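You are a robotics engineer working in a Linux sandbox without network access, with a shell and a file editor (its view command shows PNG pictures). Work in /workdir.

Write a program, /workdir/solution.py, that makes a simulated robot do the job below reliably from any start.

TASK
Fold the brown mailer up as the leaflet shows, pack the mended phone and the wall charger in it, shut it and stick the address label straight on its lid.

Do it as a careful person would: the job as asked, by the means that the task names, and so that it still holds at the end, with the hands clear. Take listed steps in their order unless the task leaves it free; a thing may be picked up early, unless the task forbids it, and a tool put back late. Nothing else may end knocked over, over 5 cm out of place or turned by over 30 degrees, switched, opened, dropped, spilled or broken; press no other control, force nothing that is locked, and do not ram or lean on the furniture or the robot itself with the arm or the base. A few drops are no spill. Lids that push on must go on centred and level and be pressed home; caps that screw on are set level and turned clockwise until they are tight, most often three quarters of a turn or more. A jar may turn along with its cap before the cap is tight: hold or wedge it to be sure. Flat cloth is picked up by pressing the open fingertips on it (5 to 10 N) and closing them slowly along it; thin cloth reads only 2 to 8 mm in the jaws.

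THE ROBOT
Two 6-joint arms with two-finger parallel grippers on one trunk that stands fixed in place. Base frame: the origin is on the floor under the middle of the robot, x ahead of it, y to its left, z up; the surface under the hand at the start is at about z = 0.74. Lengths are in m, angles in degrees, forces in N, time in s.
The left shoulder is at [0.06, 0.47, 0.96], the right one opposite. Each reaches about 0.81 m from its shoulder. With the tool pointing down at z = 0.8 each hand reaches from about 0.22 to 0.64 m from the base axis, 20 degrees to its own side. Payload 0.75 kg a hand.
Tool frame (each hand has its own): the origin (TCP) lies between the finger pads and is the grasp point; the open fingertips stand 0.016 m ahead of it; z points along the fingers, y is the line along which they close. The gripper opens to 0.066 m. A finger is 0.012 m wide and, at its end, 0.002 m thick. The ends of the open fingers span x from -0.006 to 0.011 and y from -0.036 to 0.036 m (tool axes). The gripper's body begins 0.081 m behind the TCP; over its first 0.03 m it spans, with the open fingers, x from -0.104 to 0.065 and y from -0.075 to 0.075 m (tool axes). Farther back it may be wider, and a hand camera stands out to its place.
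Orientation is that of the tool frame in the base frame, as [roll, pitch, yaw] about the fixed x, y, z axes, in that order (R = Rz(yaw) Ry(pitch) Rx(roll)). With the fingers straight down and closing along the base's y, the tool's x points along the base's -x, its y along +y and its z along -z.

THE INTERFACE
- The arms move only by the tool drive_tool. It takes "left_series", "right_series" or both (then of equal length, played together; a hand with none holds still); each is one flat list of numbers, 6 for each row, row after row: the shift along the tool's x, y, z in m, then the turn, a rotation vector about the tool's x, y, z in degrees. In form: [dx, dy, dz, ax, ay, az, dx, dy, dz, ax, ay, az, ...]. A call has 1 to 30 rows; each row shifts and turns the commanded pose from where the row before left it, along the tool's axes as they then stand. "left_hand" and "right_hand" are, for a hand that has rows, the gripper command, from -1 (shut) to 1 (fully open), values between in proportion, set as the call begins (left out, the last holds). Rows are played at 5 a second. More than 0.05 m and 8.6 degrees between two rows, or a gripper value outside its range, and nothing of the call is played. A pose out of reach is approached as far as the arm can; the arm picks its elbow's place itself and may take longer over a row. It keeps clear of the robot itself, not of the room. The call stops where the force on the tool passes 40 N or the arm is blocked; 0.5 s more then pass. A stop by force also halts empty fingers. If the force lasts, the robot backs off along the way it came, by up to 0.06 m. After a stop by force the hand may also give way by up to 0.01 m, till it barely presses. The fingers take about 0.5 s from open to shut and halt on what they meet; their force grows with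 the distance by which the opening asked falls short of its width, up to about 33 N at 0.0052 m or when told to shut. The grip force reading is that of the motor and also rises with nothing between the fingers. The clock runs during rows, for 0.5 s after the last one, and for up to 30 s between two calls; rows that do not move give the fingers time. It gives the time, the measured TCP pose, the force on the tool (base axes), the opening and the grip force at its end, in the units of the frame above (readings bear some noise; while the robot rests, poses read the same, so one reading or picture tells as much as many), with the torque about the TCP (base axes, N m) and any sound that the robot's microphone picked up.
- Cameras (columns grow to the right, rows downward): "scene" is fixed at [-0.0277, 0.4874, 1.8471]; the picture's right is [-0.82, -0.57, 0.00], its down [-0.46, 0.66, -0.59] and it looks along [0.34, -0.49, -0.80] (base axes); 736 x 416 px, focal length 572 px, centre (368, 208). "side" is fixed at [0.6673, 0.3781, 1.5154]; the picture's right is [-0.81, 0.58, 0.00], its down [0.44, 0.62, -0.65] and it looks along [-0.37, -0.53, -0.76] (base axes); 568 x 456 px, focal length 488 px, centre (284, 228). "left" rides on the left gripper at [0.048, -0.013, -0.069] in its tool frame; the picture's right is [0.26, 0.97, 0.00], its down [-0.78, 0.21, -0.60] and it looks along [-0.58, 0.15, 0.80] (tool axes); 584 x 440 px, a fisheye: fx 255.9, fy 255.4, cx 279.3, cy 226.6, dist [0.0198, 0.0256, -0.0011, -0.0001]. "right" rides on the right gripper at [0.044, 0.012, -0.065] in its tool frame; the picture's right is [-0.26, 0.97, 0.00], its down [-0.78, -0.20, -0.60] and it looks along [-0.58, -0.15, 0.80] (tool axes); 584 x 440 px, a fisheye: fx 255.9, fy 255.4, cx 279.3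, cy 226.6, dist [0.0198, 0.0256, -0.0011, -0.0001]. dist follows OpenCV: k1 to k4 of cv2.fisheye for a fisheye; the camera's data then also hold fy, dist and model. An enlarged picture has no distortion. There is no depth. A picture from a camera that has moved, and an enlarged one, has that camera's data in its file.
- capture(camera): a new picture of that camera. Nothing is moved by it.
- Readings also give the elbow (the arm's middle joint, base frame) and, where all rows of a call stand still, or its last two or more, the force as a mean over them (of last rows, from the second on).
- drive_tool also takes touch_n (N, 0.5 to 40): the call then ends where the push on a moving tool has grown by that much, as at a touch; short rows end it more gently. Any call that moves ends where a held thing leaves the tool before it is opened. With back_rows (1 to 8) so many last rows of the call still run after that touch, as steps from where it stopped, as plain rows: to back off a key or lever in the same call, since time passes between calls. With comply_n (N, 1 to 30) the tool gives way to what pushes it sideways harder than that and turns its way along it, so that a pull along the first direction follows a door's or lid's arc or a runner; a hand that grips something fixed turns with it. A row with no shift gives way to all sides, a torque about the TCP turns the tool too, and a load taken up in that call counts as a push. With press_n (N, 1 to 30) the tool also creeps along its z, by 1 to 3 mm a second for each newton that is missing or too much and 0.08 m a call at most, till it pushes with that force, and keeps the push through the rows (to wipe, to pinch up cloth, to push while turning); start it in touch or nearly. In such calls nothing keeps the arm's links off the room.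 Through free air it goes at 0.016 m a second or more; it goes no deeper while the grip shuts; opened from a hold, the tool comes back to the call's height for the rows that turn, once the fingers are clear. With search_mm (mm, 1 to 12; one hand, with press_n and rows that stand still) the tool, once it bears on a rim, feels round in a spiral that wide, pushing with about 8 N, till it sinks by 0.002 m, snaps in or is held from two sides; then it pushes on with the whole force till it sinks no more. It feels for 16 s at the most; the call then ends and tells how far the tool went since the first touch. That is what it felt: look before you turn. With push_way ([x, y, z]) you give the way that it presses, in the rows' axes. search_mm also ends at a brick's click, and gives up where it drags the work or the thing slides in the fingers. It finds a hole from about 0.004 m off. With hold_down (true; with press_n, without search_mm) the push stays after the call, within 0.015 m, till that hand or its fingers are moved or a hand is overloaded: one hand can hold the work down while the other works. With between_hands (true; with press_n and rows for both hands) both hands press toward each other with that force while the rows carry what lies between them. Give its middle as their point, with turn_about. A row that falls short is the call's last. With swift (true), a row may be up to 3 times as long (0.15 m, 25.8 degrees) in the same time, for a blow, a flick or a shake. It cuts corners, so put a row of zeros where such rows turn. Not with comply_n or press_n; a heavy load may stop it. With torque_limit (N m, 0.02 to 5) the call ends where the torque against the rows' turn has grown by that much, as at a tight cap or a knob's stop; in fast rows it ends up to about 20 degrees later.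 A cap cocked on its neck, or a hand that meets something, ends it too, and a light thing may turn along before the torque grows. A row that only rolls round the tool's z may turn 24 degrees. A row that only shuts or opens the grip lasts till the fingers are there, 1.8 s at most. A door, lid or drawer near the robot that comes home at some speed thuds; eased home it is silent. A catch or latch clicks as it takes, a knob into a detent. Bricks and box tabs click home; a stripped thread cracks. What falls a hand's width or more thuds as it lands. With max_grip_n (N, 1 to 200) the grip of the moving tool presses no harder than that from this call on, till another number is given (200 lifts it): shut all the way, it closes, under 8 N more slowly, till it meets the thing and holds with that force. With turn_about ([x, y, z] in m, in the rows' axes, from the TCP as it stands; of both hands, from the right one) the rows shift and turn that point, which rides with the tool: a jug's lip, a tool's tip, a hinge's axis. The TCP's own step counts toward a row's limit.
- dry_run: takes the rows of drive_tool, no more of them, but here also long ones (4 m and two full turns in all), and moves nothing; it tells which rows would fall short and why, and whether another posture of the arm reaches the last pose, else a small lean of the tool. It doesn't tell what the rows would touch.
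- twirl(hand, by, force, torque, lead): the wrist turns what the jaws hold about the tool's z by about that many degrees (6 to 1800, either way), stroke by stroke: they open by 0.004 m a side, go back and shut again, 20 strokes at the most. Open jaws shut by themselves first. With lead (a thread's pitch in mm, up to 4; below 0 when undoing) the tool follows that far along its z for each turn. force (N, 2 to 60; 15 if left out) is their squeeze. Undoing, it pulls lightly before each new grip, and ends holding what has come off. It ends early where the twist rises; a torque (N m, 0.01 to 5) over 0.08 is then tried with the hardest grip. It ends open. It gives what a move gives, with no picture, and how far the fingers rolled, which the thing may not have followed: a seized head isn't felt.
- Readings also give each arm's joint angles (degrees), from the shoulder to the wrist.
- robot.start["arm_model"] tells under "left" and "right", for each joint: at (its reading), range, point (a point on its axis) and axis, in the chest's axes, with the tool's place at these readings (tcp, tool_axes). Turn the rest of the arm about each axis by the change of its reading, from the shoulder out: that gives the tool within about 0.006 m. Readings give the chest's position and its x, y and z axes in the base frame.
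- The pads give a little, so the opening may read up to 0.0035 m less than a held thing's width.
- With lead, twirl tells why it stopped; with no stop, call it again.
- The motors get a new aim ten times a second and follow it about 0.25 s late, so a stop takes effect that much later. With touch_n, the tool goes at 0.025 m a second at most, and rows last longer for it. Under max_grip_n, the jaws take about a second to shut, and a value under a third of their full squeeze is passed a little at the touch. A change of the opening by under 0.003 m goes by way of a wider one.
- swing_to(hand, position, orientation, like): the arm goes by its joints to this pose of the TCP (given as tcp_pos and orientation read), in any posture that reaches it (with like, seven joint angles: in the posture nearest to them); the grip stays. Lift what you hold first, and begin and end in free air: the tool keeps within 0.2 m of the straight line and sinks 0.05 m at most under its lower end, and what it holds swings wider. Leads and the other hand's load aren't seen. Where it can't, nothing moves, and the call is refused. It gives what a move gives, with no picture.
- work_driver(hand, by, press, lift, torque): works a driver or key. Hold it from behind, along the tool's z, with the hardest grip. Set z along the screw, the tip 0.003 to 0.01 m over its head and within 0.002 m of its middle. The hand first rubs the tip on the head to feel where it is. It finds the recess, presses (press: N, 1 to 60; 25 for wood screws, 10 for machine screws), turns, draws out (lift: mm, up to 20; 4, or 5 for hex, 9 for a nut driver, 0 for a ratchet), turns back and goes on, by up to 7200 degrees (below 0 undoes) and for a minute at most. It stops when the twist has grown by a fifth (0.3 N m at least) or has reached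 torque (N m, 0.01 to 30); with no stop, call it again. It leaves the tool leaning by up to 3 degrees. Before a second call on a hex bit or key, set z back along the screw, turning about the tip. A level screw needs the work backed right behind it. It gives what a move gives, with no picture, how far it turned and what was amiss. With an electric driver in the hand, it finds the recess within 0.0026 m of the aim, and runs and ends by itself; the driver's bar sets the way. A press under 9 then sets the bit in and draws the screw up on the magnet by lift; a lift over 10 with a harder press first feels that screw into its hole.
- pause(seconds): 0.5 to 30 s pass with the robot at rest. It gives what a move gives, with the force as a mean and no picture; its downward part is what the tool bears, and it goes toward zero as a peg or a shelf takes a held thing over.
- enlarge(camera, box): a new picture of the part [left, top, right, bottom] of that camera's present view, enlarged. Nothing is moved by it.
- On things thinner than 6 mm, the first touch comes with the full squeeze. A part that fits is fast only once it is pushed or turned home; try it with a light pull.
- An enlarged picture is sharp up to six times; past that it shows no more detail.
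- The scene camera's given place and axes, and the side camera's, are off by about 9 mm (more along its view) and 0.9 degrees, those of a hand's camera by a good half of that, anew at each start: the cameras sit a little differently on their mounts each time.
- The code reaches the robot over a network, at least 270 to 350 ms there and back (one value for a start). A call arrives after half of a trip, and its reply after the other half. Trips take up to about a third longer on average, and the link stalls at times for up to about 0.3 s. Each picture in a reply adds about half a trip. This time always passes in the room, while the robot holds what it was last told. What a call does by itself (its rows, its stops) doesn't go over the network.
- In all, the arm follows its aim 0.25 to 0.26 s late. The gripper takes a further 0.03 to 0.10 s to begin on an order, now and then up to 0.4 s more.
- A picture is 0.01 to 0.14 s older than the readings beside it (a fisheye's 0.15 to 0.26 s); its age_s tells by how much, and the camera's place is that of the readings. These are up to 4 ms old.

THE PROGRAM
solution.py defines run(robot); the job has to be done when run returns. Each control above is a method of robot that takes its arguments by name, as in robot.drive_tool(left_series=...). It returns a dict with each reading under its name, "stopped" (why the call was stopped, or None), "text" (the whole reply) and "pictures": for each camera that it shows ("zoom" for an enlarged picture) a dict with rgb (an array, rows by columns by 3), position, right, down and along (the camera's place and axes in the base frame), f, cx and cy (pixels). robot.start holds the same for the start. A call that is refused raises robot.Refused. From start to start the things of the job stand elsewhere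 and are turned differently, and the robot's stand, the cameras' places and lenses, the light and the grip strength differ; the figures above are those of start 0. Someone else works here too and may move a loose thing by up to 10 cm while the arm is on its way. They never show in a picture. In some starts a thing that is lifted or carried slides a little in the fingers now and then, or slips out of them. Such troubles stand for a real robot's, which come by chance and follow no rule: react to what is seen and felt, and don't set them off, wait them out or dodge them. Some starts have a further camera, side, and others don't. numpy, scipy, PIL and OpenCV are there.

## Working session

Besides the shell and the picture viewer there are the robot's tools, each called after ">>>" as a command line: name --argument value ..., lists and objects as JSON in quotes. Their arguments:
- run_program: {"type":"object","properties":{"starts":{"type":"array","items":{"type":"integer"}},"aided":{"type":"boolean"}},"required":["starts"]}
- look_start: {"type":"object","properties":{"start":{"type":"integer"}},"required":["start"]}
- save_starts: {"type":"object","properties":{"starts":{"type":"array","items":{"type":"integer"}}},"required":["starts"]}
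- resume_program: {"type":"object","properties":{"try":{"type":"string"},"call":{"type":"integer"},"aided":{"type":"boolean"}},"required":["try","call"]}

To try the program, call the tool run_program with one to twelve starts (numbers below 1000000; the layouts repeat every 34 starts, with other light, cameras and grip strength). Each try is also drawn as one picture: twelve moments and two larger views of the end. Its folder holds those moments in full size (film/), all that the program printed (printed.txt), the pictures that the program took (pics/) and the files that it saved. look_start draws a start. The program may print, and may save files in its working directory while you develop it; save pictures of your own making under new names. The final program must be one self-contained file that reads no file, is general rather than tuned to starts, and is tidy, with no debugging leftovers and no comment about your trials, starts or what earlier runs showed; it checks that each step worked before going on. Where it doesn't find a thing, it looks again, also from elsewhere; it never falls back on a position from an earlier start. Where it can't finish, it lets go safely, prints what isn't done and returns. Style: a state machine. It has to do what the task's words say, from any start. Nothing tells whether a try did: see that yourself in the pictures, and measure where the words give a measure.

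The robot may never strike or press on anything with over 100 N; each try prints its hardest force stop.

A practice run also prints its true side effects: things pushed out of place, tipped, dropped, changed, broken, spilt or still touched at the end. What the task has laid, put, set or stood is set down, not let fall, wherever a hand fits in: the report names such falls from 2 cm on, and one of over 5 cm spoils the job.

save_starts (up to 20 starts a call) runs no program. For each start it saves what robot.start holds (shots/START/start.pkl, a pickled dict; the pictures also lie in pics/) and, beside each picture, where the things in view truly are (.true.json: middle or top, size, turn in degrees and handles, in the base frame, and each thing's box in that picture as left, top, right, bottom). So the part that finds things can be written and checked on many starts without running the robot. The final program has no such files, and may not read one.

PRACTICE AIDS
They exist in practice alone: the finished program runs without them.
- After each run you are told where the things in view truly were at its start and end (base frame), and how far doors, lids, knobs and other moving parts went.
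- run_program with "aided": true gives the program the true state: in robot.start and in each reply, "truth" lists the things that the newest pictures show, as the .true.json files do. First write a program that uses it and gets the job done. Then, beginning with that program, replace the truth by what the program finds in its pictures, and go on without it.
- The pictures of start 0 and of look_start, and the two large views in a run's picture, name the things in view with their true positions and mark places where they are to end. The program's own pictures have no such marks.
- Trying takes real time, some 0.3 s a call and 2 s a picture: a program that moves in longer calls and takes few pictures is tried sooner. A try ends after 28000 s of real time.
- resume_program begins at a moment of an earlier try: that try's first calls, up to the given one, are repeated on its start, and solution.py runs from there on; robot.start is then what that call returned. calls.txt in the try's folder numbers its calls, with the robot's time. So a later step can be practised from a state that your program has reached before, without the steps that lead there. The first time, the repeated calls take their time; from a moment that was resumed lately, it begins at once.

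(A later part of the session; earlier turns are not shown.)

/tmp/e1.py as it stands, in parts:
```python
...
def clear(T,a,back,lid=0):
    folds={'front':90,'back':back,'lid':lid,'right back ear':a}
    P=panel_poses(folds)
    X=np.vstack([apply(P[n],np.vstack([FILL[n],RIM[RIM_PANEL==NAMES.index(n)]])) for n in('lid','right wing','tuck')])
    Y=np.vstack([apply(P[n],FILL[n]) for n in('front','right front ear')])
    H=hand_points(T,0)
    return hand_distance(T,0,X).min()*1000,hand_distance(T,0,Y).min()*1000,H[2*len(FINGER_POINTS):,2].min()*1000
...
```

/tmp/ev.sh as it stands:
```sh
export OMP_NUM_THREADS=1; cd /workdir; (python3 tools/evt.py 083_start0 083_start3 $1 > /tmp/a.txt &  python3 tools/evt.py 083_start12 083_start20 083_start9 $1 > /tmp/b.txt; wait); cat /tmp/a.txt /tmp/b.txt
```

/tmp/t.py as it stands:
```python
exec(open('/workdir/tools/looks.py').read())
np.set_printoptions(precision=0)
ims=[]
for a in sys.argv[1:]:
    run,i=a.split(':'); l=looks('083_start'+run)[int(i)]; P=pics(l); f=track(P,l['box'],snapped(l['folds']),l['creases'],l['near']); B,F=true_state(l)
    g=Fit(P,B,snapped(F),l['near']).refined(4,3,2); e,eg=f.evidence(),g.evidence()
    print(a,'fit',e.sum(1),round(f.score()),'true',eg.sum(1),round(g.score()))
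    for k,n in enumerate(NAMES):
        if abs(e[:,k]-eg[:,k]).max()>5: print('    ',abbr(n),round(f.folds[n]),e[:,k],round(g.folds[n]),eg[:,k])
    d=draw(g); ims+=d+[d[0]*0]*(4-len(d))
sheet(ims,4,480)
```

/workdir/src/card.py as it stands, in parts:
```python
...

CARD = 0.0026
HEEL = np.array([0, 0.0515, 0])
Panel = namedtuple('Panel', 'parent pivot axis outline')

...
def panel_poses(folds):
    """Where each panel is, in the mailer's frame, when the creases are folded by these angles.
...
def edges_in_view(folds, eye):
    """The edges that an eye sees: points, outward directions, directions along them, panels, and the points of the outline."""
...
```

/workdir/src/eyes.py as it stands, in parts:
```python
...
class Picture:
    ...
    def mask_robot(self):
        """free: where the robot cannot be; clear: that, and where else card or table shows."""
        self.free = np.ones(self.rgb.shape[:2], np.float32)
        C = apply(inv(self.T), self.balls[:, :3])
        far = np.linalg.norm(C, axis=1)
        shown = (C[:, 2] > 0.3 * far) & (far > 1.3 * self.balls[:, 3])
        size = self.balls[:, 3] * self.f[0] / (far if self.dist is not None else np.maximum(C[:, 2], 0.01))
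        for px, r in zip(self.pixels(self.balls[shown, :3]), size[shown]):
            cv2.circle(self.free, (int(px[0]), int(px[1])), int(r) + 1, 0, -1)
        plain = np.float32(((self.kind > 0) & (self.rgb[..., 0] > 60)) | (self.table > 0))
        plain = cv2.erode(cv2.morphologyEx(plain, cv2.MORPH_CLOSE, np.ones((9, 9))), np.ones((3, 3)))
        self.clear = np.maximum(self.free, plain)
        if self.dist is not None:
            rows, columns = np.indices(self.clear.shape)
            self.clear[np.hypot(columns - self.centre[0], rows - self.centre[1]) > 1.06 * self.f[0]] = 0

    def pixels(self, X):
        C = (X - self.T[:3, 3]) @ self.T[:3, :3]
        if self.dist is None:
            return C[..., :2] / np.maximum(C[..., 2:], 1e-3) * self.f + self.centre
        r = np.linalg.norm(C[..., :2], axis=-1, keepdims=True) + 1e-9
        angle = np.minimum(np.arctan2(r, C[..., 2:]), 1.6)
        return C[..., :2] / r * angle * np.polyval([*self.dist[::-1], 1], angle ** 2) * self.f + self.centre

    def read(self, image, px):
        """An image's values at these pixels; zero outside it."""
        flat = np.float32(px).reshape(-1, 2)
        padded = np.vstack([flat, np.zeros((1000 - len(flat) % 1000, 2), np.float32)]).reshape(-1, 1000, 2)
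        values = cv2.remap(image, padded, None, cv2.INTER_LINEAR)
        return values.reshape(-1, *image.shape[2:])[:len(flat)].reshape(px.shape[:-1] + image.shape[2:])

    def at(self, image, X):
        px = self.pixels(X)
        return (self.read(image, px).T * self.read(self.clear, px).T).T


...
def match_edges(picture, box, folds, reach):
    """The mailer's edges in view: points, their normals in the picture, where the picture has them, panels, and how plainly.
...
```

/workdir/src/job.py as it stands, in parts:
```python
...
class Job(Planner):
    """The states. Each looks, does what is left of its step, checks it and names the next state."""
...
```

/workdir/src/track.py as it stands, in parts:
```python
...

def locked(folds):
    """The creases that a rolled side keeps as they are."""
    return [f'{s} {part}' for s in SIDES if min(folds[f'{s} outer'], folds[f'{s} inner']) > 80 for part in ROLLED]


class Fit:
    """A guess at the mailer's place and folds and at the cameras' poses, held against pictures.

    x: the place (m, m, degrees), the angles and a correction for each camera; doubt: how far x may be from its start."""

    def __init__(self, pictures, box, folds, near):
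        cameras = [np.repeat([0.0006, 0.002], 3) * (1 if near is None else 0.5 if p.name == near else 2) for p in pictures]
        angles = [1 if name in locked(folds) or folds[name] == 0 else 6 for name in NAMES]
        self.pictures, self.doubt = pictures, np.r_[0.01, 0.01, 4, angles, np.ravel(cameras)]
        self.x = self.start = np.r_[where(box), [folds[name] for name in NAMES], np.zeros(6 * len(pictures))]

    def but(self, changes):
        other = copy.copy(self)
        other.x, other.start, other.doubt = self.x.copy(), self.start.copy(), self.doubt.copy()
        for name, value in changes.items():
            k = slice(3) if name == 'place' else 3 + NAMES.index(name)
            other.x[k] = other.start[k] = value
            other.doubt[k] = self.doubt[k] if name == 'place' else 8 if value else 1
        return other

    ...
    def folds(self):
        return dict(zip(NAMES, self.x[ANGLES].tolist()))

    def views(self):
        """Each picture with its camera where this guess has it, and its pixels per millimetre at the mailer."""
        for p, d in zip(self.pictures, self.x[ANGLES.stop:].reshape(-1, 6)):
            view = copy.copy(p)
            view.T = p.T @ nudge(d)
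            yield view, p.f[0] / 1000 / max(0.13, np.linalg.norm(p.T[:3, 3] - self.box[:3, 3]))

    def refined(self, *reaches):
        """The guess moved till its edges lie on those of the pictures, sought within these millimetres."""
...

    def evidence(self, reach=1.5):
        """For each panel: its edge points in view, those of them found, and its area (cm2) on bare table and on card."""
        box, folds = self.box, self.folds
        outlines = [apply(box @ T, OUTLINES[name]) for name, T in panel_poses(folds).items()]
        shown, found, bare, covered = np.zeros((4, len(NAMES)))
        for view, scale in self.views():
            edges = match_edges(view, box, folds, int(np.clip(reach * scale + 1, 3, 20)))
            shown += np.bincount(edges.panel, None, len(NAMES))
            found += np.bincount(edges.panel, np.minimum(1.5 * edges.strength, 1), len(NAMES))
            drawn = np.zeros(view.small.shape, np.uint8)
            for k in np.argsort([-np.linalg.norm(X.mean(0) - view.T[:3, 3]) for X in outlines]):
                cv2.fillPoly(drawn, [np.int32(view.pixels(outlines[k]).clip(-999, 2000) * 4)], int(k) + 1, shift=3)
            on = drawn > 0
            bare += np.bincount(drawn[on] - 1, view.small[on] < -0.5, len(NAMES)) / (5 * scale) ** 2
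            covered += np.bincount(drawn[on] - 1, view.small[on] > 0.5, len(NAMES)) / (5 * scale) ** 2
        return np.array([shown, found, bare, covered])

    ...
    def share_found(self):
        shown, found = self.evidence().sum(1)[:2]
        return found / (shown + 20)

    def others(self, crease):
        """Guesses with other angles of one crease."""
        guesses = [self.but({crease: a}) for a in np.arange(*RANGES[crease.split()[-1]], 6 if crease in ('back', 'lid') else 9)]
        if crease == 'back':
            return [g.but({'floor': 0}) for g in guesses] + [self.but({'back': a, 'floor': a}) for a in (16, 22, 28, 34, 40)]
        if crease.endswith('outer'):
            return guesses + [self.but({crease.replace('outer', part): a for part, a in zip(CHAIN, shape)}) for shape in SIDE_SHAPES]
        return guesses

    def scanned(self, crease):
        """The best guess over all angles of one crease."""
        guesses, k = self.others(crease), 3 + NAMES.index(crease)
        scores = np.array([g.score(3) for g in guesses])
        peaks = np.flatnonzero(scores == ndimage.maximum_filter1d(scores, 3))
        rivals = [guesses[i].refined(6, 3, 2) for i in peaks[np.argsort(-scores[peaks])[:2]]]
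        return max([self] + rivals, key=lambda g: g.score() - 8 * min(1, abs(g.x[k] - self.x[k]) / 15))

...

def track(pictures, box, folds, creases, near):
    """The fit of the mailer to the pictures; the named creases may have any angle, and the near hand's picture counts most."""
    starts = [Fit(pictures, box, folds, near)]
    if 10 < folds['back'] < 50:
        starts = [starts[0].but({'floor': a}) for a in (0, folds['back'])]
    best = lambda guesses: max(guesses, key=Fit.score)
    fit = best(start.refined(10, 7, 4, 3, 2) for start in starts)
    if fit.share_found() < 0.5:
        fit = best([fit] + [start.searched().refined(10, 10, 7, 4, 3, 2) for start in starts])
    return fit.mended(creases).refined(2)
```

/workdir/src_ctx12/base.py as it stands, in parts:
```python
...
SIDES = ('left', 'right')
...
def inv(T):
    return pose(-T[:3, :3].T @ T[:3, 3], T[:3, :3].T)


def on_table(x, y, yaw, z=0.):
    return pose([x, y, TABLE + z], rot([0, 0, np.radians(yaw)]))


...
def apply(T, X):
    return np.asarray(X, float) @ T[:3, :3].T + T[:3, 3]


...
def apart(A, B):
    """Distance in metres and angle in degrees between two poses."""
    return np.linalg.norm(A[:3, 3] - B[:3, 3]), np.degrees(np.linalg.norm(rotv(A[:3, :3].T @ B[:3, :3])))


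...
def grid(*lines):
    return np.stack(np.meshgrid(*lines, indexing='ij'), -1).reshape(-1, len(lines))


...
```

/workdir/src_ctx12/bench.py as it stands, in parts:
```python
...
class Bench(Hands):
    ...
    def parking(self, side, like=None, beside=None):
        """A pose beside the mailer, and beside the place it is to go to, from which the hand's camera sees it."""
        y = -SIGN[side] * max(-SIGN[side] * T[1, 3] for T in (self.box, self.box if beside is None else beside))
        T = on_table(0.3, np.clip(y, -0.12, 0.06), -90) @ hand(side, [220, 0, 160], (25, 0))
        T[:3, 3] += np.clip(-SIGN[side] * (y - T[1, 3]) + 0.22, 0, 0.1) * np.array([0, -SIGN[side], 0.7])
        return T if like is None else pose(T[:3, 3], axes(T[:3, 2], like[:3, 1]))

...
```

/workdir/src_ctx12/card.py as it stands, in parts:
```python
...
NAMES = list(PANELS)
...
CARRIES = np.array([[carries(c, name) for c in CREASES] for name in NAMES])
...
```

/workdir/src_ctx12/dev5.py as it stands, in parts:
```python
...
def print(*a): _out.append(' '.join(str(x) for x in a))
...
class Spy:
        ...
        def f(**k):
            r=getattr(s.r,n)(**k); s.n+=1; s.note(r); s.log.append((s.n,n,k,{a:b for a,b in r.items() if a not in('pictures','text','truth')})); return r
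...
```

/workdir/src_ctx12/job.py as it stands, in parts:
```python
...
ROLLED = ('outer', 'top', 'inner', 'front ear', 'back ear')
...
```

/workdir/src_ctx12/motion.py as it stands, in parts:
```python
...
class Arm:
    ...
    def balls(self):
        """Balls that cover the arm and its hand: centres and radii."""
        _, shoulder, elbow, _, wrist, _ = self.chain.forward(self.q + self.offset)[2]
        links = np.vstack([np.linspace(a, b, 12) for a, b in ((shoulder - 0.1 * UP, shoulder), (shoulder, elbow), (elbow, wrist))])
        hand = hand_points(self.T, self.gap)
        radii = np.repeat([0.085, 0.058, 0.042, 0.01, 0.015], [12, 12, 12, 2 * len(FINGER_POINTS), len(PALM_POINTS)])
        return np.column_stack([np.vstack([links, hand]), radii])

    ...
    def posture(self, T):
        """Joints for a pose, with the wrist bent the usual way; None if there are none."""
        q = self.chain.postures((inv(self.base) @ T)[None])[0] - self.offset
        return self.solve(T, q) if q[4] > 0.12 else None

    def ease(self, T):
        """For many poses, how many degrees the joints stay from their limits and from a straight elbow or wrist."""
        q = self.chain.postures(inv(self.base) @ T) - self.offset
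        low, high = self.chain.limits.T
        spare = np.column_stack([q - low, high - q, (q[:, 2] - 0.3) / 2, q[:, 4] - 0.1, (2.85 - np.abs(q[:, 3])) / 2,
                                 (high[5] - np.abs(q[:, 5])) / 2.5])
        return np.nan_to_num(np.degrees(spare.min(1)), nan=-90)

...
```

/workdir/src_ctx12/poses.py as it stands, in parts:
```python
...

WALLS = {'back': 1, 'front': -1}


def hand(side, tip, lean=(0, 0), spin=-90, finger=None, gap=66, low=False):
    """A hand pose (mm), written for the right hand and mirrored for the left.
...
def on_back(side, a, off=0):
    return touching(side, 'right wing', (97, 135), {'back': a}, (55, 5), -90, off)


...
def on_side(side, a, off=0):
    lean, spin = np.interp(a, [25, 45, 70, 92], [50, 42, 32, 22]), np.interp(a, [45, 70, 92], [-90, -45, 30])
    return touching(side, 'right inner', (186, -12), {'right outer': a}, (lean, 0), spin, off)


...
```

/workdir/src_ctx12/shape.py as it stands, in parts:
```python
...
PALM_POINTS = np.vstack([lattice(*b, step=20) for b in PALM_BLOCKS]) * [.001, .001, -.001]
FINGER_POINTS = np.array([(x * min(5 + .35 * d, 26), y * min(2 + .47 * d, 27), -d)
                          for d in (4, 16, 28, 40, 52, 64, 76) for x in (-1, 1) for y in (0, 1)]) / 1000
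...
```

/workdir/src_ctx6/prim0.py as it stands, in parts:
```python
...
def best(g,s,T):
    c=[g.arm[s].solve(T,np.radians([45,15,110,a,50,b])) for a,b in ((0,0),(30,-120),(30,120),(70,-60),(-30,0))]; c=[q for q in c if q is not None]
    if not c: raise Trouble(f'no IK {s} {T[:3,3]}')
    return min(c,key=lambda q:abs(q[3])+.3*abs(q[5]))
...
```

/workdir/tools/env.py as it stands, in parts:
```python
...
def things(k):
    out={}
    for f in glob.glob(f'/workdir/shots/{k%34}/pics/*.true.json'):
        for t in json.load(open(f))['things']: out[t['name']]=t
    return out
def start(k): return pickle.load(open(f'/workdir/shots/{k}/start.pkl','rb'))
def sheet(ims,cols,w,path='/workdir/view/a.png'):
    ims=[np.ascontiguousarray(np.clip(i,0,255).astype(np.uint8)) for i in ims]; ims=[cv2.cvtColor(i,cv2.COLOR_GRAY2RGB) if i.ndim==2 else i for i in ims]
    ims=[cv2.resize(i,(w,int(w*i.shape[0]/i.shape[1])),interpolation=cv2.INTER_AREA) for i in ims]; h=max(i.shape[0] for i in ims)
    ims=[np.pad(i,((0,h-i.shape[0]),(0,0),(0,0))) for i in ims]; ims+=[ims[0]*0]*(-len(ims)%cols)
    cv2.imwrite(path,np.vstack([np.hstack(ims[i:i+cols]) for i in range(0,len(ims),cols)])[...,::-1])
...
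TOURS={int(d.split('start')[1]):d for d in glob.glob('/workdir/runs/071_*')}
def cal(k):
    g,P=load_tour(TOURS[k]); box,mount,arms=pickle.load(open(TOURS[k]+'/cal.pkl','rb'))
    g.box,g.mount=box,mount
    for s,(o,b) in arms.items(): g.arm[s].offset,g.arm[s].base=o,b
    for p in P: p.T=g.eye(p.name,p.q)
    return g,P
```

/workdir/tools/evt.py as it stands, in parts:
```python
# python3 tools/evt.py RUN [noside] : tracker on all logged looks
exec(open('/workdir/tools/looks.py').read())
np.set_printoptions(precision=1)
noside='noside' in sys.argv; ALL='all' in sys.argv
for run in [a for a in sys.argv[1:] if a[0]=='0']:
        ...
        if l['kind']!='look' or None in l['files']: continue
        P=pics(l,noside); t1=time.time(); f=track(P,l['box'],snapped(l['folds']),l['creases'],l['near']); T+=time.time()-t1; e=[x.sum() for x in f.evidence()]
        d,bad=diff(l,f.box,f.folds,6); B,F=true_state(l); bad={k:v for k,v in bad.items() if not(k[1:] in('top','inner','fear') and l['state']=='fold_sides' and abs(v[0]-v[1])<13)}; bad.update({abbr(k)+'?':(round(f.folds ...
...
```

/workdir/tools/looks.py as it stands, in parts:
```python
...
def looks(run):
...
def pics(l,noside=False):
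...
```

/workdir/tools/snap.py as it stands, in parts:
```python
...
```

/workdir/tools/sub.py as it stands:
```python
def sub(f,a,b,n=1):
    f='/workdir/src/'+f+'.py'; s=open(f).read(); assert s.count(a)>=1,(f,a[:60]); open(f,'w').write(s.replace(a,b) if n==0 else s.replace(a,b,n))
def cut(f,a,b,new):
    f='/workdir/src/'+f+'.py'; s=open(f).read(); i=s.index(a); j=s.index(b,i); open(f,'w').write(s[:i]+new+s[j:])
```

```bash
cd /workdir; cat > /tmp/t2.py <<'E'
exec(open('/workdir/tools/looks.py').read())
L=looks('083_start20')
g=Job(type('R',(),{'start':start(20)}))
po=pics(L[77])[1]; ps=pics(L[26])[1]
def fm(p):
    m=((p.rgb.max(2)<75)&(p.free==0))|((p.rgb.max(2)<90)&(np.indices(p.free.shape)[0]>270)); r,c=np.indices(m.shape)
    m=cv2.dilate(cv2.morphologyEx(np.uint8(m),cv2.MORPH_CLOSE,np.ones((45,45))),np.ones((11,11)))
    return np.float32((m==0)&(np.hypot(c-p.centre[0],r-p.centre[1])<1.06*p.f[0]))
M=[fm(po),fm(ps)]
R={f'{s} {p}':90 for s in SIDES for p in ROLLED}
ST=[{}, {'front':80,'back':28},{'front':85,'back':88},{'front':85,'back':88,**R},{'front':85,'back':85,**R,'lid':-48,'tuck':66,'left wing':92,'right wing':92},{'front':89,'back':89,**R,'lid':91,'tuck':88,'left wing':92,'right wing':92}]
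box=on_table(.3,0,-90); res=[]
groups=[CARRIES[:,NAMES.index(n)] for n in('front','lid','right outer')]
def ev(tip,lean,spin):
    T=box@hand('right',tip,lean,spin); ease=min(g.arm[s].ease((on_table(.3,y,-90)@hand(s,tip,lean,spin))[None])[0] for s in SIDES for y in(-.12,0,.06))
    if ease<4: return
    po.T=T@g.mount['right']; out=[]
    for F in ST:
        X,_,_,pan,_=edges_in_view(F,apply(inv(box),po.T[:3,3])); px=po.pixels(apply(box,X)); v=np.mean([po.read(m,px) for m in M],0)
        out.append([v[gr[pan]].mean() if gr[pan].any() else 1 for gr in groups])
    out=np.array(out); return out.mean(),ease,out.mean(0),out.min(0),np.degrees(g.arm['right'].posture(T))[[3,5]]
print(ev((220,0,160),(25,0),-90))
import itertools
for tip,lean,spin in itertools.product(itertools.product((200,240),(0,50,100),(160,210)),itertools.product((15,30,45),(-15,0,15)),(-150,-120,-90,-60,-30,0,180)):
    r=ev(tip,lean,spin)
    if r: res.append((r[0],tip,lean,spin,*r[1:]))
for sp in (-150,-120,-90,-60,-30,0,180):
    for r in sorted([r for r in res if r[3]==sp],key=lambda r:-r[0])[:3]: print(*[np.round(x,2) for x in r])
E
python3 /tmp/t2.py
```

```text
(np.float32(0.7351296), np.float64(37.53650407414594), array([0.893, 0.384, 0.929], dtype=float32), array([0.42 , 0.086, 0.873], dtype=float32), array([29.601, 14.125]))
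0.85 [240 100 210] [45  0] -150 43.29 [0.99 0.7  0.86] [0.97 0.34 0.71] [52.37 52.75]
0.85 [240 100 210] [45 15] -150 38.88 [1.   0.68 0.87] [1.   0.36 0.73] [48.65 56.29]
0.84 [240 100 210] [ 45 -15] -150 29.85 [0.95 0.69 0.89] [0.86 0.31 0.78] [57.9  47.33]
0.9 [240   0 210] [45  0] -120 35.52 [1.   0.82 0.87] [1.   0.61 0.7 ] [54.87 24.37]
0.88 [240  50 210] [45 15] -120 43.66 [1.   0.77 0.89] [1.   0.57 0.75] [49.96 30.61]
0.87 [240 100 210] [45 15] -120 38.7 [0.89 0.74 0.98] [0.82 0.45 0.95] [48.62 32.2 ]
0.95 [200 100 210] [45 15] -90 35.68 [1.   0.84 1.  ] [1.   0.54 1.  ] [49.87  2.47]
0.95 [240 100 210] [45 15] -90 38.48 [0.99 0.85 1.  ] [0.94 0.57 1.  ] [48.58 -1.61]
0.92 [240  50 210] [45 15] -90 43.61 [1.   0.76 1.  ] [1.   0.38 1.  ] [49.91 -3.19]
0.87 [240  50 210] [45 15] -60 43.57 [1.   0.61 1.  ] [1.   0.41 1.  ] [ 49.88 -44.95]
0.86 [200  50 210] [45 15] -60 41.18 [0.97 0.61 1.  ] [0.83 0.35 1.  ] [ 51.47 -40.69]
0.86 [240   0 210] [45  0] -60 35.61 [1.   0.57 1.  ] [1.   0.43 1.  ] [ 54.57 -53.07]
0.85 [240   0 210] [45 15] -30 32.56 [1.   0.56 1.  ] [1.   0.25 1.  ] [ 51.21 -79.13]
0.84 [240   0 210] [45  0] -30 30.91 [0.94 0.69 0.89] [0.91 0.41 0.75] [ 54.52 -81.34]
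0.83 [200   0 210] [45 15] -30 34.54 [1.   0.6  0.89] [1.   0.32 0.75] [ 53.15 -74.64]
0.85 [240   0 210] [45 15] 0 22.87 [1.   0.7  0.85] [1.   0.51 0.67] [  51.22 -103.29]
0.84 [240  50 210] [45 15] 0 23.64 [1.   0.76 0.77] [0.99 0.54 0.53] [  49.89 -103.06]
0.82 [200  50 210] [45 15] 0 25.35 [0.99 0.8  0.65] [0.95 0.62 0.28] [ 51.48 -98.77]
0.82 [240   0 210] [ 45 -15] 180 19.8 [1.   0.66 0.81] [0.98 0.37 0.56] [59.43 74.68]
0.82 [240  50 210] [45  0] 180 34.56 [1.   0.65 0.8 ] [1.   0.36 0.58] [53.91 74.07]
0.81 [240 100 210] [45 15] 180 33.99 [1.   0.64 0.8 ] [1.   0.38 0.58] [48.67 77.3 ]
```

```bash
cd /workdir; python3 - <<'E'
exec(open('/workdir/tools/sub.py').read())
cut('track',"    def evidence(self, reach=1.5):","    def others(self, crease):",'''    def edges(self, reach=1.5):
        """For each panel, how many of its edge points are in view, and how many of them are found."""
        counts = np.zeros((2, len(NAMES)))
        for view, scale in self.views():
            edges = match_edges(view, self.box, self.folds, int(np.clip(reach * scale + 1, 3, 20)))
            counts += [np.bincount(edges.panel, weights, len(NAMES)) for weights in (None, np.minimum(1.5 * edges.strength, 1))]
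        return counts

    def areas(self):
        """For each panel, how many square centimetres of it the pictures show as bare table, and how many as card."""
        outlines, areas = [apply(self.box @ T, OUTLINES[name]) for name, T in panel_poses(self.folds).items()], np.zeros((2, len(NAMES)))
        for view, scale in self.views():
            drawn = np.zeros(view.small.shape, np.uint8)
            for k in np.argsort([-np.linalg.norm(X.mean(0) - view.T[:3, 3]) for X in outlines]):
                cv2.fillPoly(drawn, [np.int32(view.pixels(outlines[k]).clip(-999, 2000) * 4)], int(k) + 1, shift=3)
            areas += [np.bincount(drawn[sign * view.small > 0.5], None, len(NAMES) + 1)[1:] / (5 * scale) ** 2 for sign in (-1, 1)]
        return areas

    def cover(self):
        return self.areas().sum(1) @ [-2.5, 1.2]

    def score(self, reach=1.5):
        return self.edges(reach).sum(1) @ [-0.4, 1] + self.cover()

    def borne_out(self, crease='floor', few=10):
        """The share of edge points that are found on what a crease carries; it is low also where only few are in view."""
        shown, found = self.edges()[:, CARRIES[:, NAMES.index(crease)]].sum(1)
        return found / (shown + few)

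''')
cut('track',"    def scanned(self, crease):","def track(",'''    def scanned(self, crease, named):
        """The best guess over all angles of one crease. A crease that was not expected to change needs plainer proof."""
        guesses, k = self.others(crease), 3 + NAMES.index(crease)
        scores = np.array([g.score(3) for g in guesses])
        peaks = np.flatnonzero(scores == ndimage.maximum_filter1d(scores, 3))
        rivals = [guesses[i].refined(6, 3, 2) for i in peaks[np.argsort(-scores[peaks])[:2]]]
        rivals = [g for g in rivals if named or g.borne_out(crease) > 0.55]
        return max([self] + rivals, key=lambda g: g.score() - (10 if named else 22) * min(1, abs(g.x[k] - self.x[k]) / 15))

    def mended(self, creases):
        """The guess with the named creases scanned, and those whose panels the pictures speak against."""
        fit = self
        for k, crease in enumerate(NAMES):
            if crease.split()[-1] in RANGES and (crease.endswith('outer') or crease not in locked(fit.folds)):
                shown, found, bare, covered = np.vstack([fit.edges(), fit.areas()])[:, CARRIES[:, k]].sum(1)
                if crease in creases or found + 3 < 0.7 * shown or bare > 0.1 * covered + 2:
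                    fit = fit.scanned(crease, crease in creases)
        return fit

    def searched(self):
        """Guesses moved to where, within a wide range, this shape covers card and no table."""
        round_about = lambda fit, step, n, turns: [fit.but({'place': fit.x[:3] + d}) for d in grid(*[step * np.arange(-n, n + 1)] * 2, turns)]
        for fit in sorted(round_about(self, 0.035, 3, (-20, 0, 20)), key=Fit.cover)[-3:]:
            for step, turn in ((0.014, 7), (0.007, 3), (0.005, 2)):
                fit = max(round_about(fit, step, 1, (-turn, 0, turn)), key=Fit.cover)
            yield fit


''')
cut('track',"    if fit.share_found() < 0.5:","    return fit.mended","""    if fit.borne_out() < 0.6:
        fit = best([fit] + [guess.refined(10, 7, 4, 3, 2) for start in starts for guess in start.searched()])
""")
cut('track','def locked(folds):','class Fit','''def locked(folds):
    """The creases that rolled sides keep as they are."""
    rolled = [s for s in SIDES if min(folds[f'{s} outer'], folds[f'{s} inner']) > 80]
    return [f'{s} {part}' for s in rolled for part in ROLLED] + ['front', 'back'] * bool(rolled)


''')
sub('track',"angles = [1 if name in locked(folds) or folds[name] == 0 else 6 for name in NAMES]","angles = [0.7 if folds[name] == 0 or name in locked(folds) and name not in WALLS else 6 for name in NAMES]")
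sub('track',"8 if value else 1","8 if value else 0.7")
sub('poses',"WALLS = {'back': 1, 'front': -1}\n\n\n","")
sub('card',"CARD = 0.0026\n","CARD = 0.0026\nWALLS = {'back': 1, 'front': -1}\n")
s=open('/workdir/tools/evt.py').read()
s=s.replace("e=[x.sum() for x in f.evidence()]","e=np.vstack([f.edges(),f.areas()]).sum(1)")
open('/workdir/tools/evt.py','w').write(s)
E
sed -i 's/e,eg=f.evidence(),g.evidence()/e,eg=[np.vstack([x.edges(),x.areas()]) for x in (f,g)]/; s/P=pics(l);/P=pics(l,"NS" in os.environ);/' /tmp/t.py
sh /tmp/ev.sh noside
```

```text
21 stand_front ['front']  [-0.3 -0.5 -0.2] {'Lfear': (0, -7)} n870 f0.91 b0.003
41 fold_ears [] right [0.  0.5 0. ] {'back': (67, 78), 'Rwing': (0, -8)} n379 f0.88 b0.004
51 fold_ears ['Lbear']  [-1.2 -0.1  0. ] {'Lbear': (80, 92)} n482 f0.93 b0.003
083_start0 96 looks 103s rms [0.6 0.6 0.2] median [0.4 0.3 0.1]
73 fold_ears []  [ 0.1 -0.6 -0.1] {'Rfear': (-1, -7)} n561 f0.87 b0.003
111 shut []  [-1.1  0.7 -0. ] {'Ltop': (96, 89)} n540 f0.75 b0.005
118 stick_label [] right [ 0.7 -1.3 -0.5] {'lid': (92, 6)} n817 f0.51 b0.045
124 stick_label []  [ 0.9 -0.4 -0.1] {'Lwing': (92, 108)} n449 f0.84 b0.025
127 stick_label ['front', 'back', 'lid', 'tuck']  [ 0.5 -1.5  0.1] {'Lwing?': (91, 111)} n627 f0.90 b0.005
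083_start3 119 looks 177s rms [0.7 0.6 0.2] median [0.5 0.4 0.2]
25 stand_front ['front']  [-0.7  0.4  0. ] {'Rfear': (-8, -18)} n477 f0.90 b0.009
28 stand_back []  [  17.6 -110.6   22.4] {} n60 f0.07 b0.066
32 stand_back ['front', 'Lbear', 'Rbear']  [-0.5  0.6 -0.4] {'front?': (58, 80)} n486 f0.96 b0.006
34 fold_ears [] left [-1.   0.4 -0.3] {'back': (89, 81)} n255 f0.83 b0.013
36 fold_ears []  [-0.7  0.5 -0.3] {'Lbear': (-32, -8), 'back': (81, 56), 'Rbear': (-30, -14)} n66 f0.66 b0.002
37 fold_ears []  [ 23.4 -91.2  29.5] {} n56 f0.05 b0.024
89 pack []  [ 0.7  0.1 -0.4] {'tuck': (66, 59)} n244 f0.71 b2.116
102 press_label []  [ 0.   1.7 -0.7] {'Rtop': (96, 88)} n526 f0.83 b0.012
083_start12 93 looks 106s rms [ 3.1 14.9  3.9] median [0.5 0.4 0.3]
25 stand_front ['front']  [-0.  -0.5  0.3] {'Lfear': (0, -23)} n492 f0.89 b0.008
34 fold_ears [] left [-0.8 -0.7 -0. ] {'Lbear': (0, -27)} n396 f0.88 b0.009
083_start20 88 looks 61s rms [0.6 0.6 0.2] median [0.3 0.5 0.1]
34 crease_back [] right [ 0.1 -0.2  0.4] {'Lfear': (0, -9)} n573 f0.98 b0.002
083_start9 44 looks 94s rms [0.3 0.2 0.2] median [0.2 0.2 0.1]
```

```bash
cd /workdir; NS=1 python3 /tmp/t.py 12:28 12:32 12:37 0:51 20:25 3:118
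```

```text
12:28 fit [  60.    4.   76. 1152.] 1172 true [ 96.  96.   3. 839.] 1057
     floor 0 [ 0.  0.  0. 14.] 0 [ 21.  21.   3. 274.]
     back 27 [ 0.  0.  0. 82.] 27 [ 0.  0.  0. 69.]
     lid 0 [  0.   0.   3. 375.] 0 [ 0.  0.  0. 42.]
     tuck 0 [ 0.  0.  0. 30.] 0 [0. 0. 0. 0.]
     Louter 0 [0. 0. 0. 0.] 0 [  8.   8.   0. 119.]
     Ltop 0 [0. 0. 0. 0.] 0 [ 1.  1.  0. 14.]
     Linner 0 [0. 0. 0. 0.] 0 [18. 18.  0. 95.]
     Lwing 0 [  8.   2.  25. 371.] 0 [0. 0. 0. 0.]
     Router 0 [12.  0. 29. 91.] 0 [ 19.  19.   0. 122.]
     Rtop 0 [ 1.  0.  5. 13.] 0 [ 1.  1.  0. 12.]
     Rinner 0 [17.  1. 13. 93.] 0 [15. 15.  0. 81.]
     Rbear 0 [17.  1.  2. 74.] 0 [9. 9. 0. 5.]
     Rwing 0 [ 5.  0.  0. 10.] 0 [0. 0. 0. 0.]
12:32 fit [ 486.  465.    8. 1194.] 1684 true [ 409.  395.    5. 1194.] 1651
     front 58 [60. 60.  0. 56.] 81 [ 1.  0.  0. 52.]
     Rfear -19 [18. 13.  1.  6.] -18 [7. 7. 0. 7.]
12:37 fit [  56.    3.   25. 1053.] 1180 true [ 81.  67.   2. 844.] 1044
     floor 0 [0. 0. 0. 0.] 0 [ 22.  18.   2. 188.]
     back 56 [0. 0. 0. 0.] 61 [ 16.   7.   0. 110.]
     lid 0 [0. 0. 0. 0.] 0 [ 0.  0.  0. 35.]
     tuck 0 [  0.   0.  24. 718.] 0 [0. 0. 0. 0.]
     Louter 0 [0. 0. 0. 0.] 0 [  0.   0.   0. 105.]
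     Ltop 0 [0. 0. 0. 0.] 0 [ 0.  0.  0. 10.]
     Linner 0 [0. 0. 0. 0.] 0 [ 6.  6.  0. 43.]
     Router 0 [12.  0.  0. 52.] 0 [ 10.   9.   0. 130.]
     Rtop 0 [ 1.  0.  0. 16.] 0 [ 0.  0.  0. 22.]
     Rinner 0 [ 23.   3.   1. 200.] 0 [ 20.  20.   0. 162.]
     Rbear -14 [20.  0.  0. 67.] -16 [ 7.  7.  0. 39.]
0:51 fit [ 482.  450.    4. 1202.] 1690 true [ 484.  457.    3. 1202.] 1699
     Lbear 80 [27. 16.  0.  8.] 95 [28. 23.  0. 13.]
20:25 fit [492. 436.   5. 628.] 980 true [488. 455.   5. 628.] 1000
     floor 0 [ 40.  40.   1. 212.] 0 [ 40.  40.   1. 218.]
     Louter 0 [28. 23.  0. 64.] 0 [24. 22.  0. 70.]
     Lfear 0 [47. 20.  0. 14.] -24 [52. 44.  1.  3.]
3:118 fit [817. 416.  21. 455.] 584 true [618. 486. 213. 728.] 580
     floor 0 [2. 2. 0. 0.] 0 [ 7.  6.  0. 28.]
     front 89 [89. 62.  4. 12.] 89 [60. 34.  2. 21.]
     back 94 [89. 57.  0. 38.] 92 [58. 58.  0. 37.]
     lid 92 [149.  52.   0. 254.] 5 [70. 65.  0. 68.]
     tuck 72 [51.  4. 15.  0.] 74 [ 41.  41. 208. 384.]
     Lwing 92 [6. 6. 0. 1.] 91 [55. 49.  0. 38.]
     Rtop 91 [109.  25.   1.  22.] 90 [33. 16.  0.  2.]
     Rinner 89 [62. 14.  0. 15.] 89 [36. 17.  0. 13.]
     Rfear 89 [6. 4. 0. 2.] 89 [ 3.  3.  0. 15.]
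     Rwing 93 [3. 0. 0. 0.] 97 [11. 10.  0. 14.]
```

View /workdir/view/a.png

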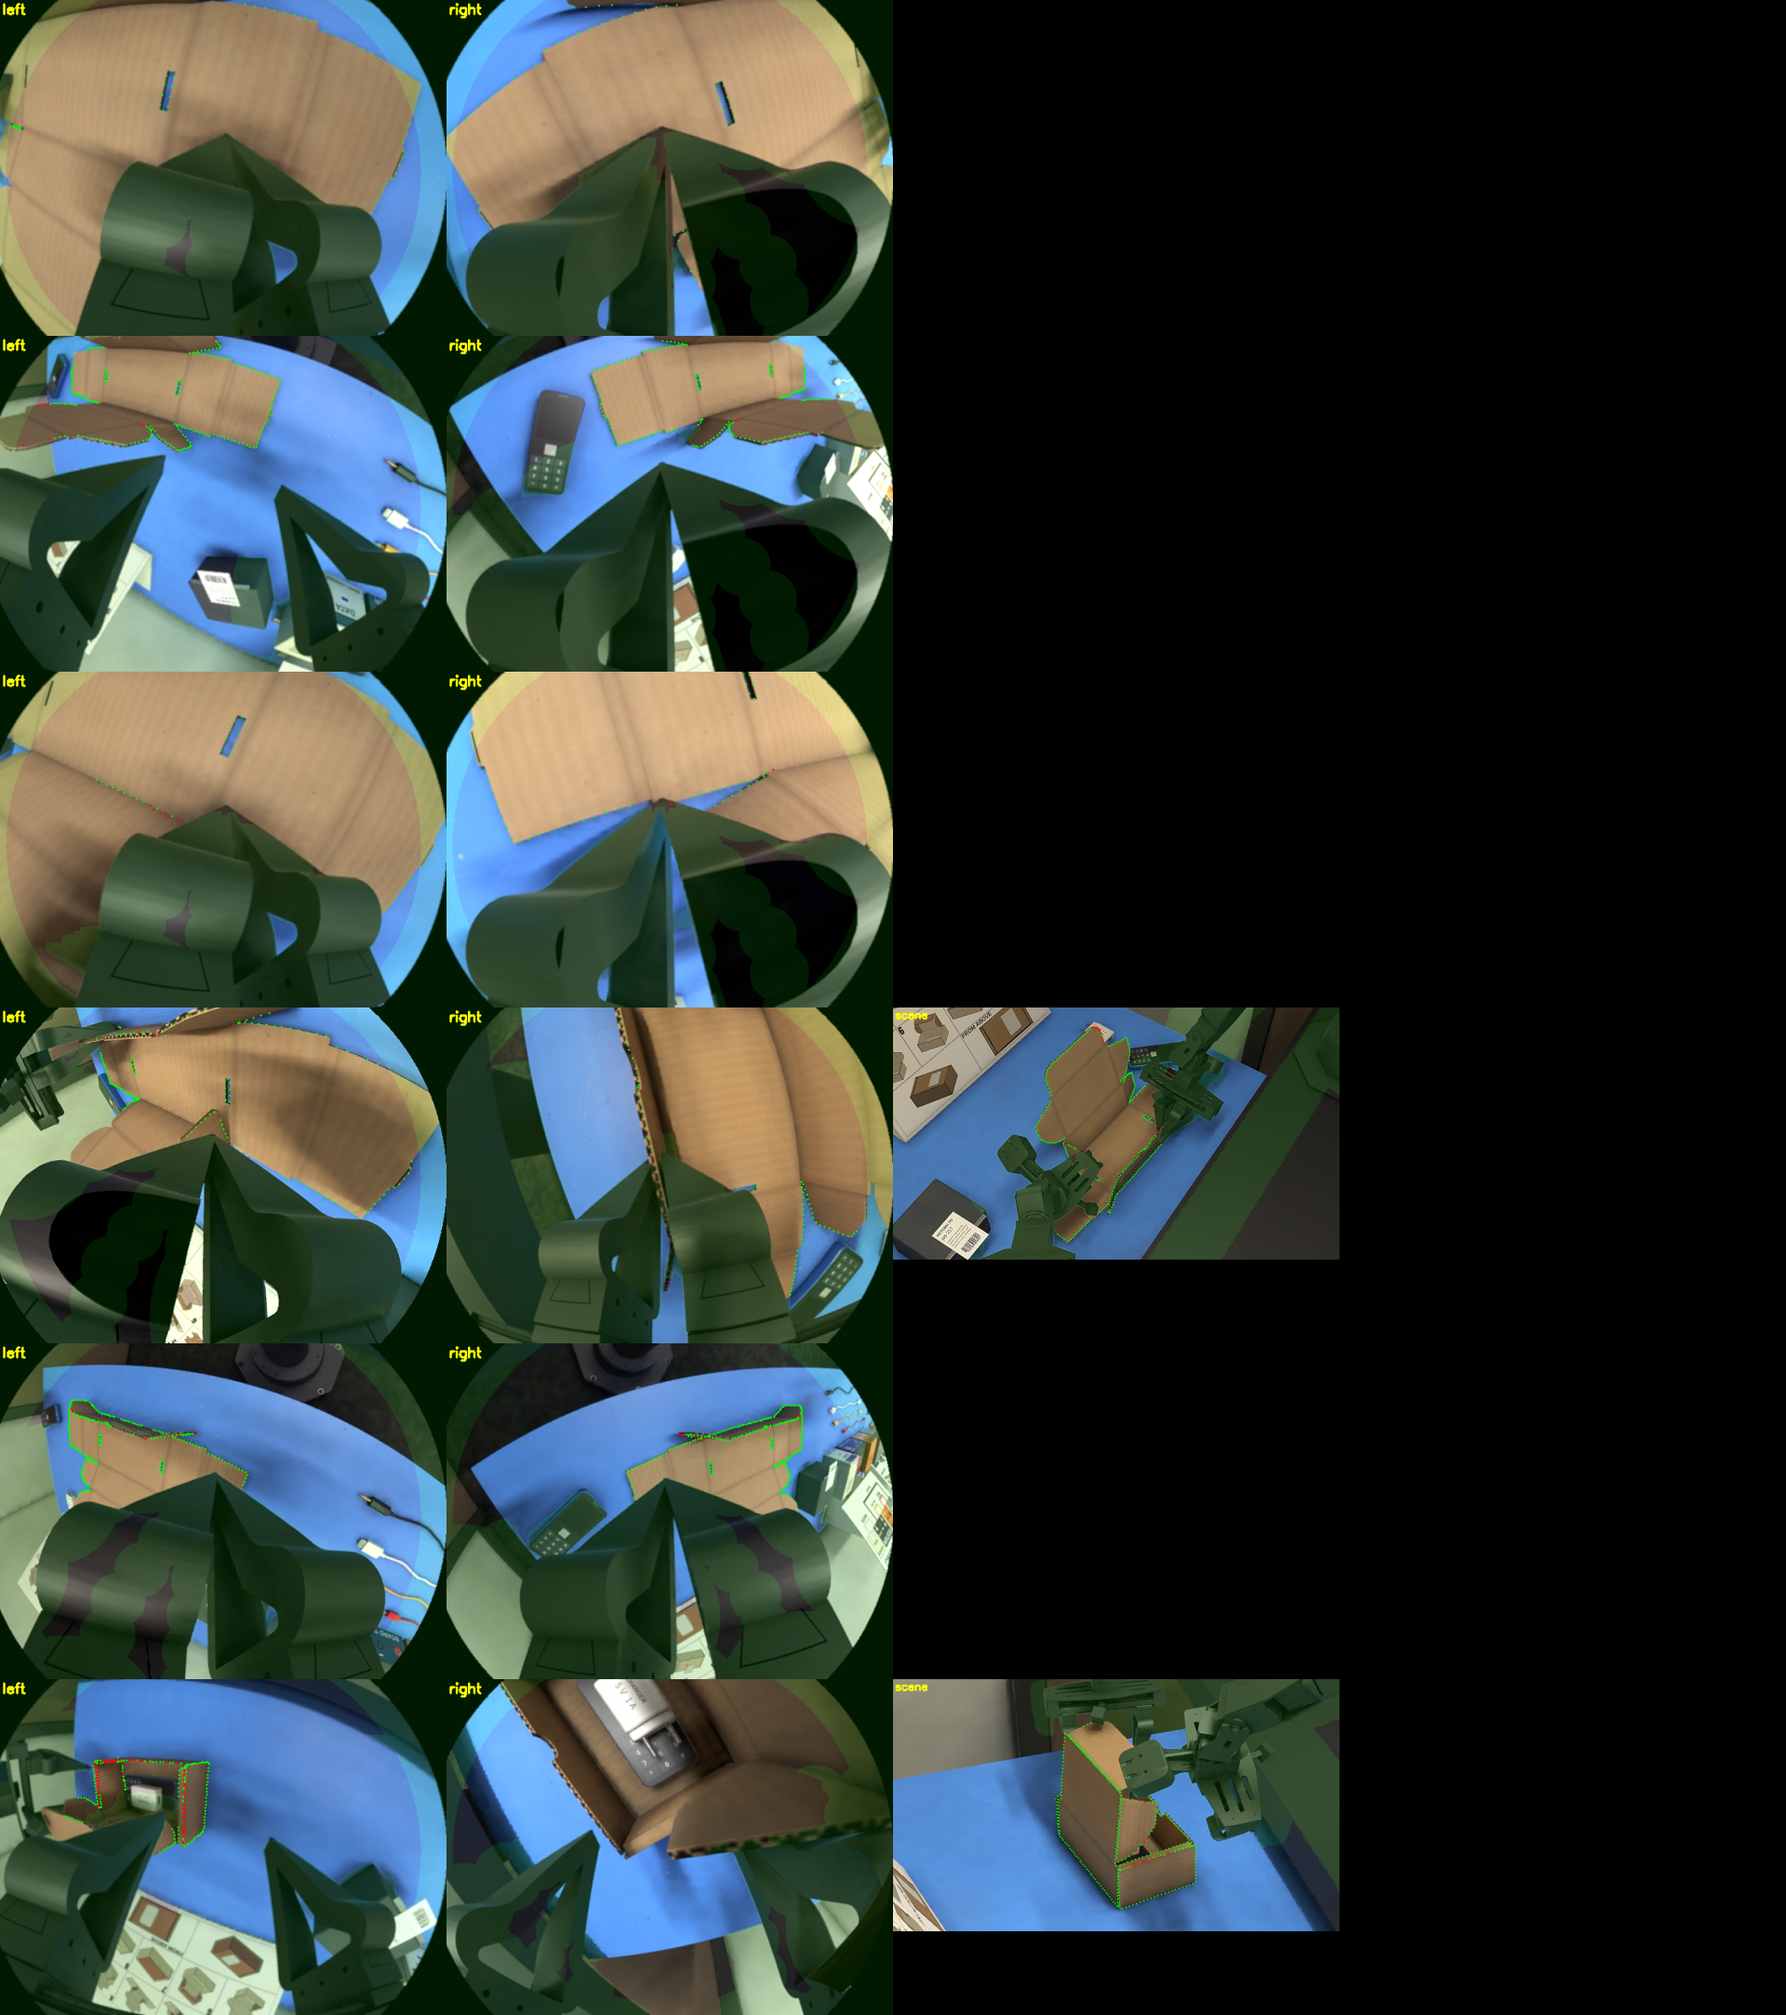

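```bash
cd /workdir; python3 - <<'E'
exec(open('/workdir/tools/sub.py').read())
sub('track',"""        for p, d in zip(self.pictures, self.x[ANGLES.stop:].reshape(-1, 6)):""","""        for p, d, scale in zip(self.pictures, self.x[ANGLES.stop:].reshape(-1, 6), self.scales):""")
sub('track',"yield view, p.f[0] / 1000 / max(0.13, np.linalg.norm(p.T[:3, 3] - self.box[:3, 3]))","yield view, scale")
sub('track',"        self.x = self.start = ","        self.scales = [p.f[0] / 1000 / max(0.13, apart(p.T, box)[0]) for p in pictures]\n        self.x = self.start = ")
sub('track',"""            drawn = np.zeros(view.small.shape, np.uint8)
            for k in np.argsort([-np.linalg.norm(X.mean(0) - view.T[:3, 3]) for X in outlines]):
                cv2.fillPoly(drawn, [np.int32(view.pixels(outlines[k]).clip(-999, 2000) * 4)], int(k) + 1, shift=3)
""","""            drawn, middles = np.zeros(view.small.shape, np.uint8), apply(inv(view.T), [X.mean(0) for X in outlines])
            for k in np.argsort(-np.linalg.norm(middles, axis=1)):
                if middles[k, 2] > 0:
                    cv2.fillPoly(drawn, [np.int32(view.pixels(outlines[k]).clip(-999, 2000) * 4)], int(k) + 1, shift=3)
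""")
sub('track',"(10 if named else 22)","(6 if named else 16)")
E
sh /tmp/ev.sh noside
```

```text
21 stand_front ['front']  [-0.3 -0.5 -0.2] {'Lfear': (0, -7)} n870 f0.91 b0.003
41 fold_ears [] right [0.  0.5 0. ] {'back': (67, 78), 'Rwing': (0, -8)} n382 f0.87 b0.004
083_start0 96 looks 83s rms [0.6 0.6 0.2] median [0.4 0.3 0.1]
73 fold_ears []  [ 0.1 -0.6 -0.1] {'Rfear': (-1, -7)} n561 f0.87 b0.003
74 fold_ears []  [-0.5 -1.2  0.2] {'Rfear': (6, -7)} n557 f0.86 b0.004
86 fold_wings ['Lwing']  [ 2.6  0.7 -0.1] {} n308 f0.54 b0.003
111 shut []  [-1.1  0.7 -0. ] {'Ltop': (96, 89)} n540 f0.75 b0.005
124 stick_label []  [ 0.9 -0.4 -0.1] {'Lwing': (92, 108)} n449 f0.84 b0.025
127 stick_label ['front', 'back', 'lid', 'tuck']  [ 0.5 -1.5  0.1] {'Lwing?': (91, 111)} n627 f0.90 b0.005
083_start3 119 looks 174s rms [0.8 0.6 0.2] median [0.5 0.4 0.2]
25 stand_front ['front']  [-0.7  0.4  0. ] {'Rfear': (-8, -18)} n477 f0.90 b0.009
32 stand_back ['front', 'Lbear', 'Rbear']  [-0.5  0.6 -0.4] {'front?': (58, 80)} n486 f0.96 b0.006
34 fold_ears [] left [-1.   0.4 -0.3] {'back': (89, 81)} n255 f0.83 b0.013
36 fold_ears []  [-0.7  0.5 -0.3] {'Lbear': (-32, -8), 'back': (81, 56), 'Rbear': (-30, -14)} n66 f0.66 b0.003
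89 pack []  [ 0.7  0.1 -0.4] {'tuck': (66, 59)} n244 f0.71 b0.033
102 press_label []  [ 0.   1.7 -0.7] {'Rtop': (96, 88)} n526 f0.83 b0.012
083_start12 93 looks 80s rms [0.6 0.6 0.3] median [0.4 0.4 0.3]
34 fold_ears [] left [-0.8 -0.7 -0. ] {'Lbear': (0, -27)} n396 f0.88 b0.009
083_start20 88 looks 56s rms [0.6 0.6 0.2] median [0.3 0.5 0.1]
34 crease_back [] right [ 0.1 -0.2  0.4] {'Lfear': (0, -9)} n573 f0.98 b0.002
083_start9 44 looks 89s rms [0.3 0.2 0.2] median [0.2 0.2 0.1]
```

```bash
cd /workdir; python3 - <<'E'
exec(open('/workdir/tools/sub.py').read())
sub('bench',"hand(side, [220, 0, 160], (25, 0))","hand(side, [220, 70, 200], (40, 12), -95)")
sub('motion',"""        radii = np.repeat([0.085, 0.058, 0.042, 0.01, 0.015], [12, 12, 12, 2 * len(FINGER_POINTS), len(PALM_POINTS)])
""","""        radii = np.r_[np.repeat([0.085, 0.058, 0.042], 12), np.tile(0.008 - 0.18 * FINGER_POINTS[:, 2], 2), np.full(len(PALM_POINTS), 0.015)]
""")
sub('eyes',"""            self.clear[np.hypot(columns - self.centre[0], rows - self.centre[1]) > 1.06 * self.f[0]] = 0
""","""            rim = np.hypot(columns - self.centre[0], rows - self.centre[1]) > 1.06 * self.f[0]
            self.clear[rim] = self.free[rim] = 0
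""")
E
cat > /tmp/t3.py <<'E'
exec(open('/workdir/tools/env.py').read())
ims=[]
for k in sorted(TOURS):
    g,P=cal(k); th=things(k)
    for name,h in (('mended phone',.016),('wall charger',.018),('address label',.075)):
        t=th[name]; T=on_table(*t['centre'][:2],t['yaw'],h); X=apply(T,grid(np.arange(-.08,.08,.0007),np.arange(-.08,.08,.0007),[0]))
        Q=sorted([p for p in P if p.at(p.free,X).mean()>.8],key=lambda p:-np.ptp(p.pixels(X),axis=0).prod()*-(p.T[2,2])**0*-1)[:2]
        ims+=[p.read(np.float32(p.raw),p.pixels(X)).reshape(229,229,3) for p in Q]+[np.zeros((229,229,3))]*(2-len(Q))
    print(k,[(n,np.round(th[n]['size'],4).tolist()) for n in('mended phone','wall charger','address label')])
sheet(ims,12,160)
print(list(things(0)))
E
python3 /tmp/t3.py
```

```text
1 [('mended phone', [0.112, 0.049, 0.016]), ('wall charger', [0.069, 0.035, 0.018]), ('address label', [0.052, 0.074, 0.0])]
3 [('mended phone', [0.112, 0.049, 0.016]), ('wall charger', [0.069, 0.035, 0.018]), ('address label', [0.052, 0.074, 0.0])]
7 [('mended phone', [0.112, 0.049, 0.016]), ('wall charger', [0.069, 0.035, 0.018]), ('address label', [0.052, 0.074, 0.0])]
9 [('mended phone', [0.112, 0.049, 0.016]), ('wall charger', [0.069, 0.035, 0.018]), ('address label', [0.052, 0.074, 0.0])]
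12 [('mended phone', [0.112, 0.049, 0.016]), ('wall charger', [0.069, 0.035, 0.018]), ('address label', [0.052, 0.074, 0.0])]
13 [('mended phone', [0.112, 0.049, 0.016]), ('wall charger', [0.069, 0.035, 0.018]), ('address label', [0.052, 0.074, 0.0])]
15 [('mended phone', [0.112, 0.049, 0.016]), ('wall charger', [0.069, 0.035, 0.018]), ('address label', [0.052, 0.074, 0.0])]
21 [('mended phone', [0.112, 0.049, 0.016]), ('wall charger', [0.069, 0.035, 0.018]), ('address label', [0.052, 0.074, 0.0])]
['brown mailer', 'mended phone', 'brown mailer inside', 'wall charger', 'address label', 'brown mailer left back ear', 'brown mailer left outer wall', 'brown mailer left wall top', 'brown mailer left inner wall', 'brown mailer left lid wing', 'brown mailer back wall', 'brown mailer left front ear', 'brown mailer lid', 'label feeder', 'brown mailer front wall', 'brown mailer tuck flap']
```

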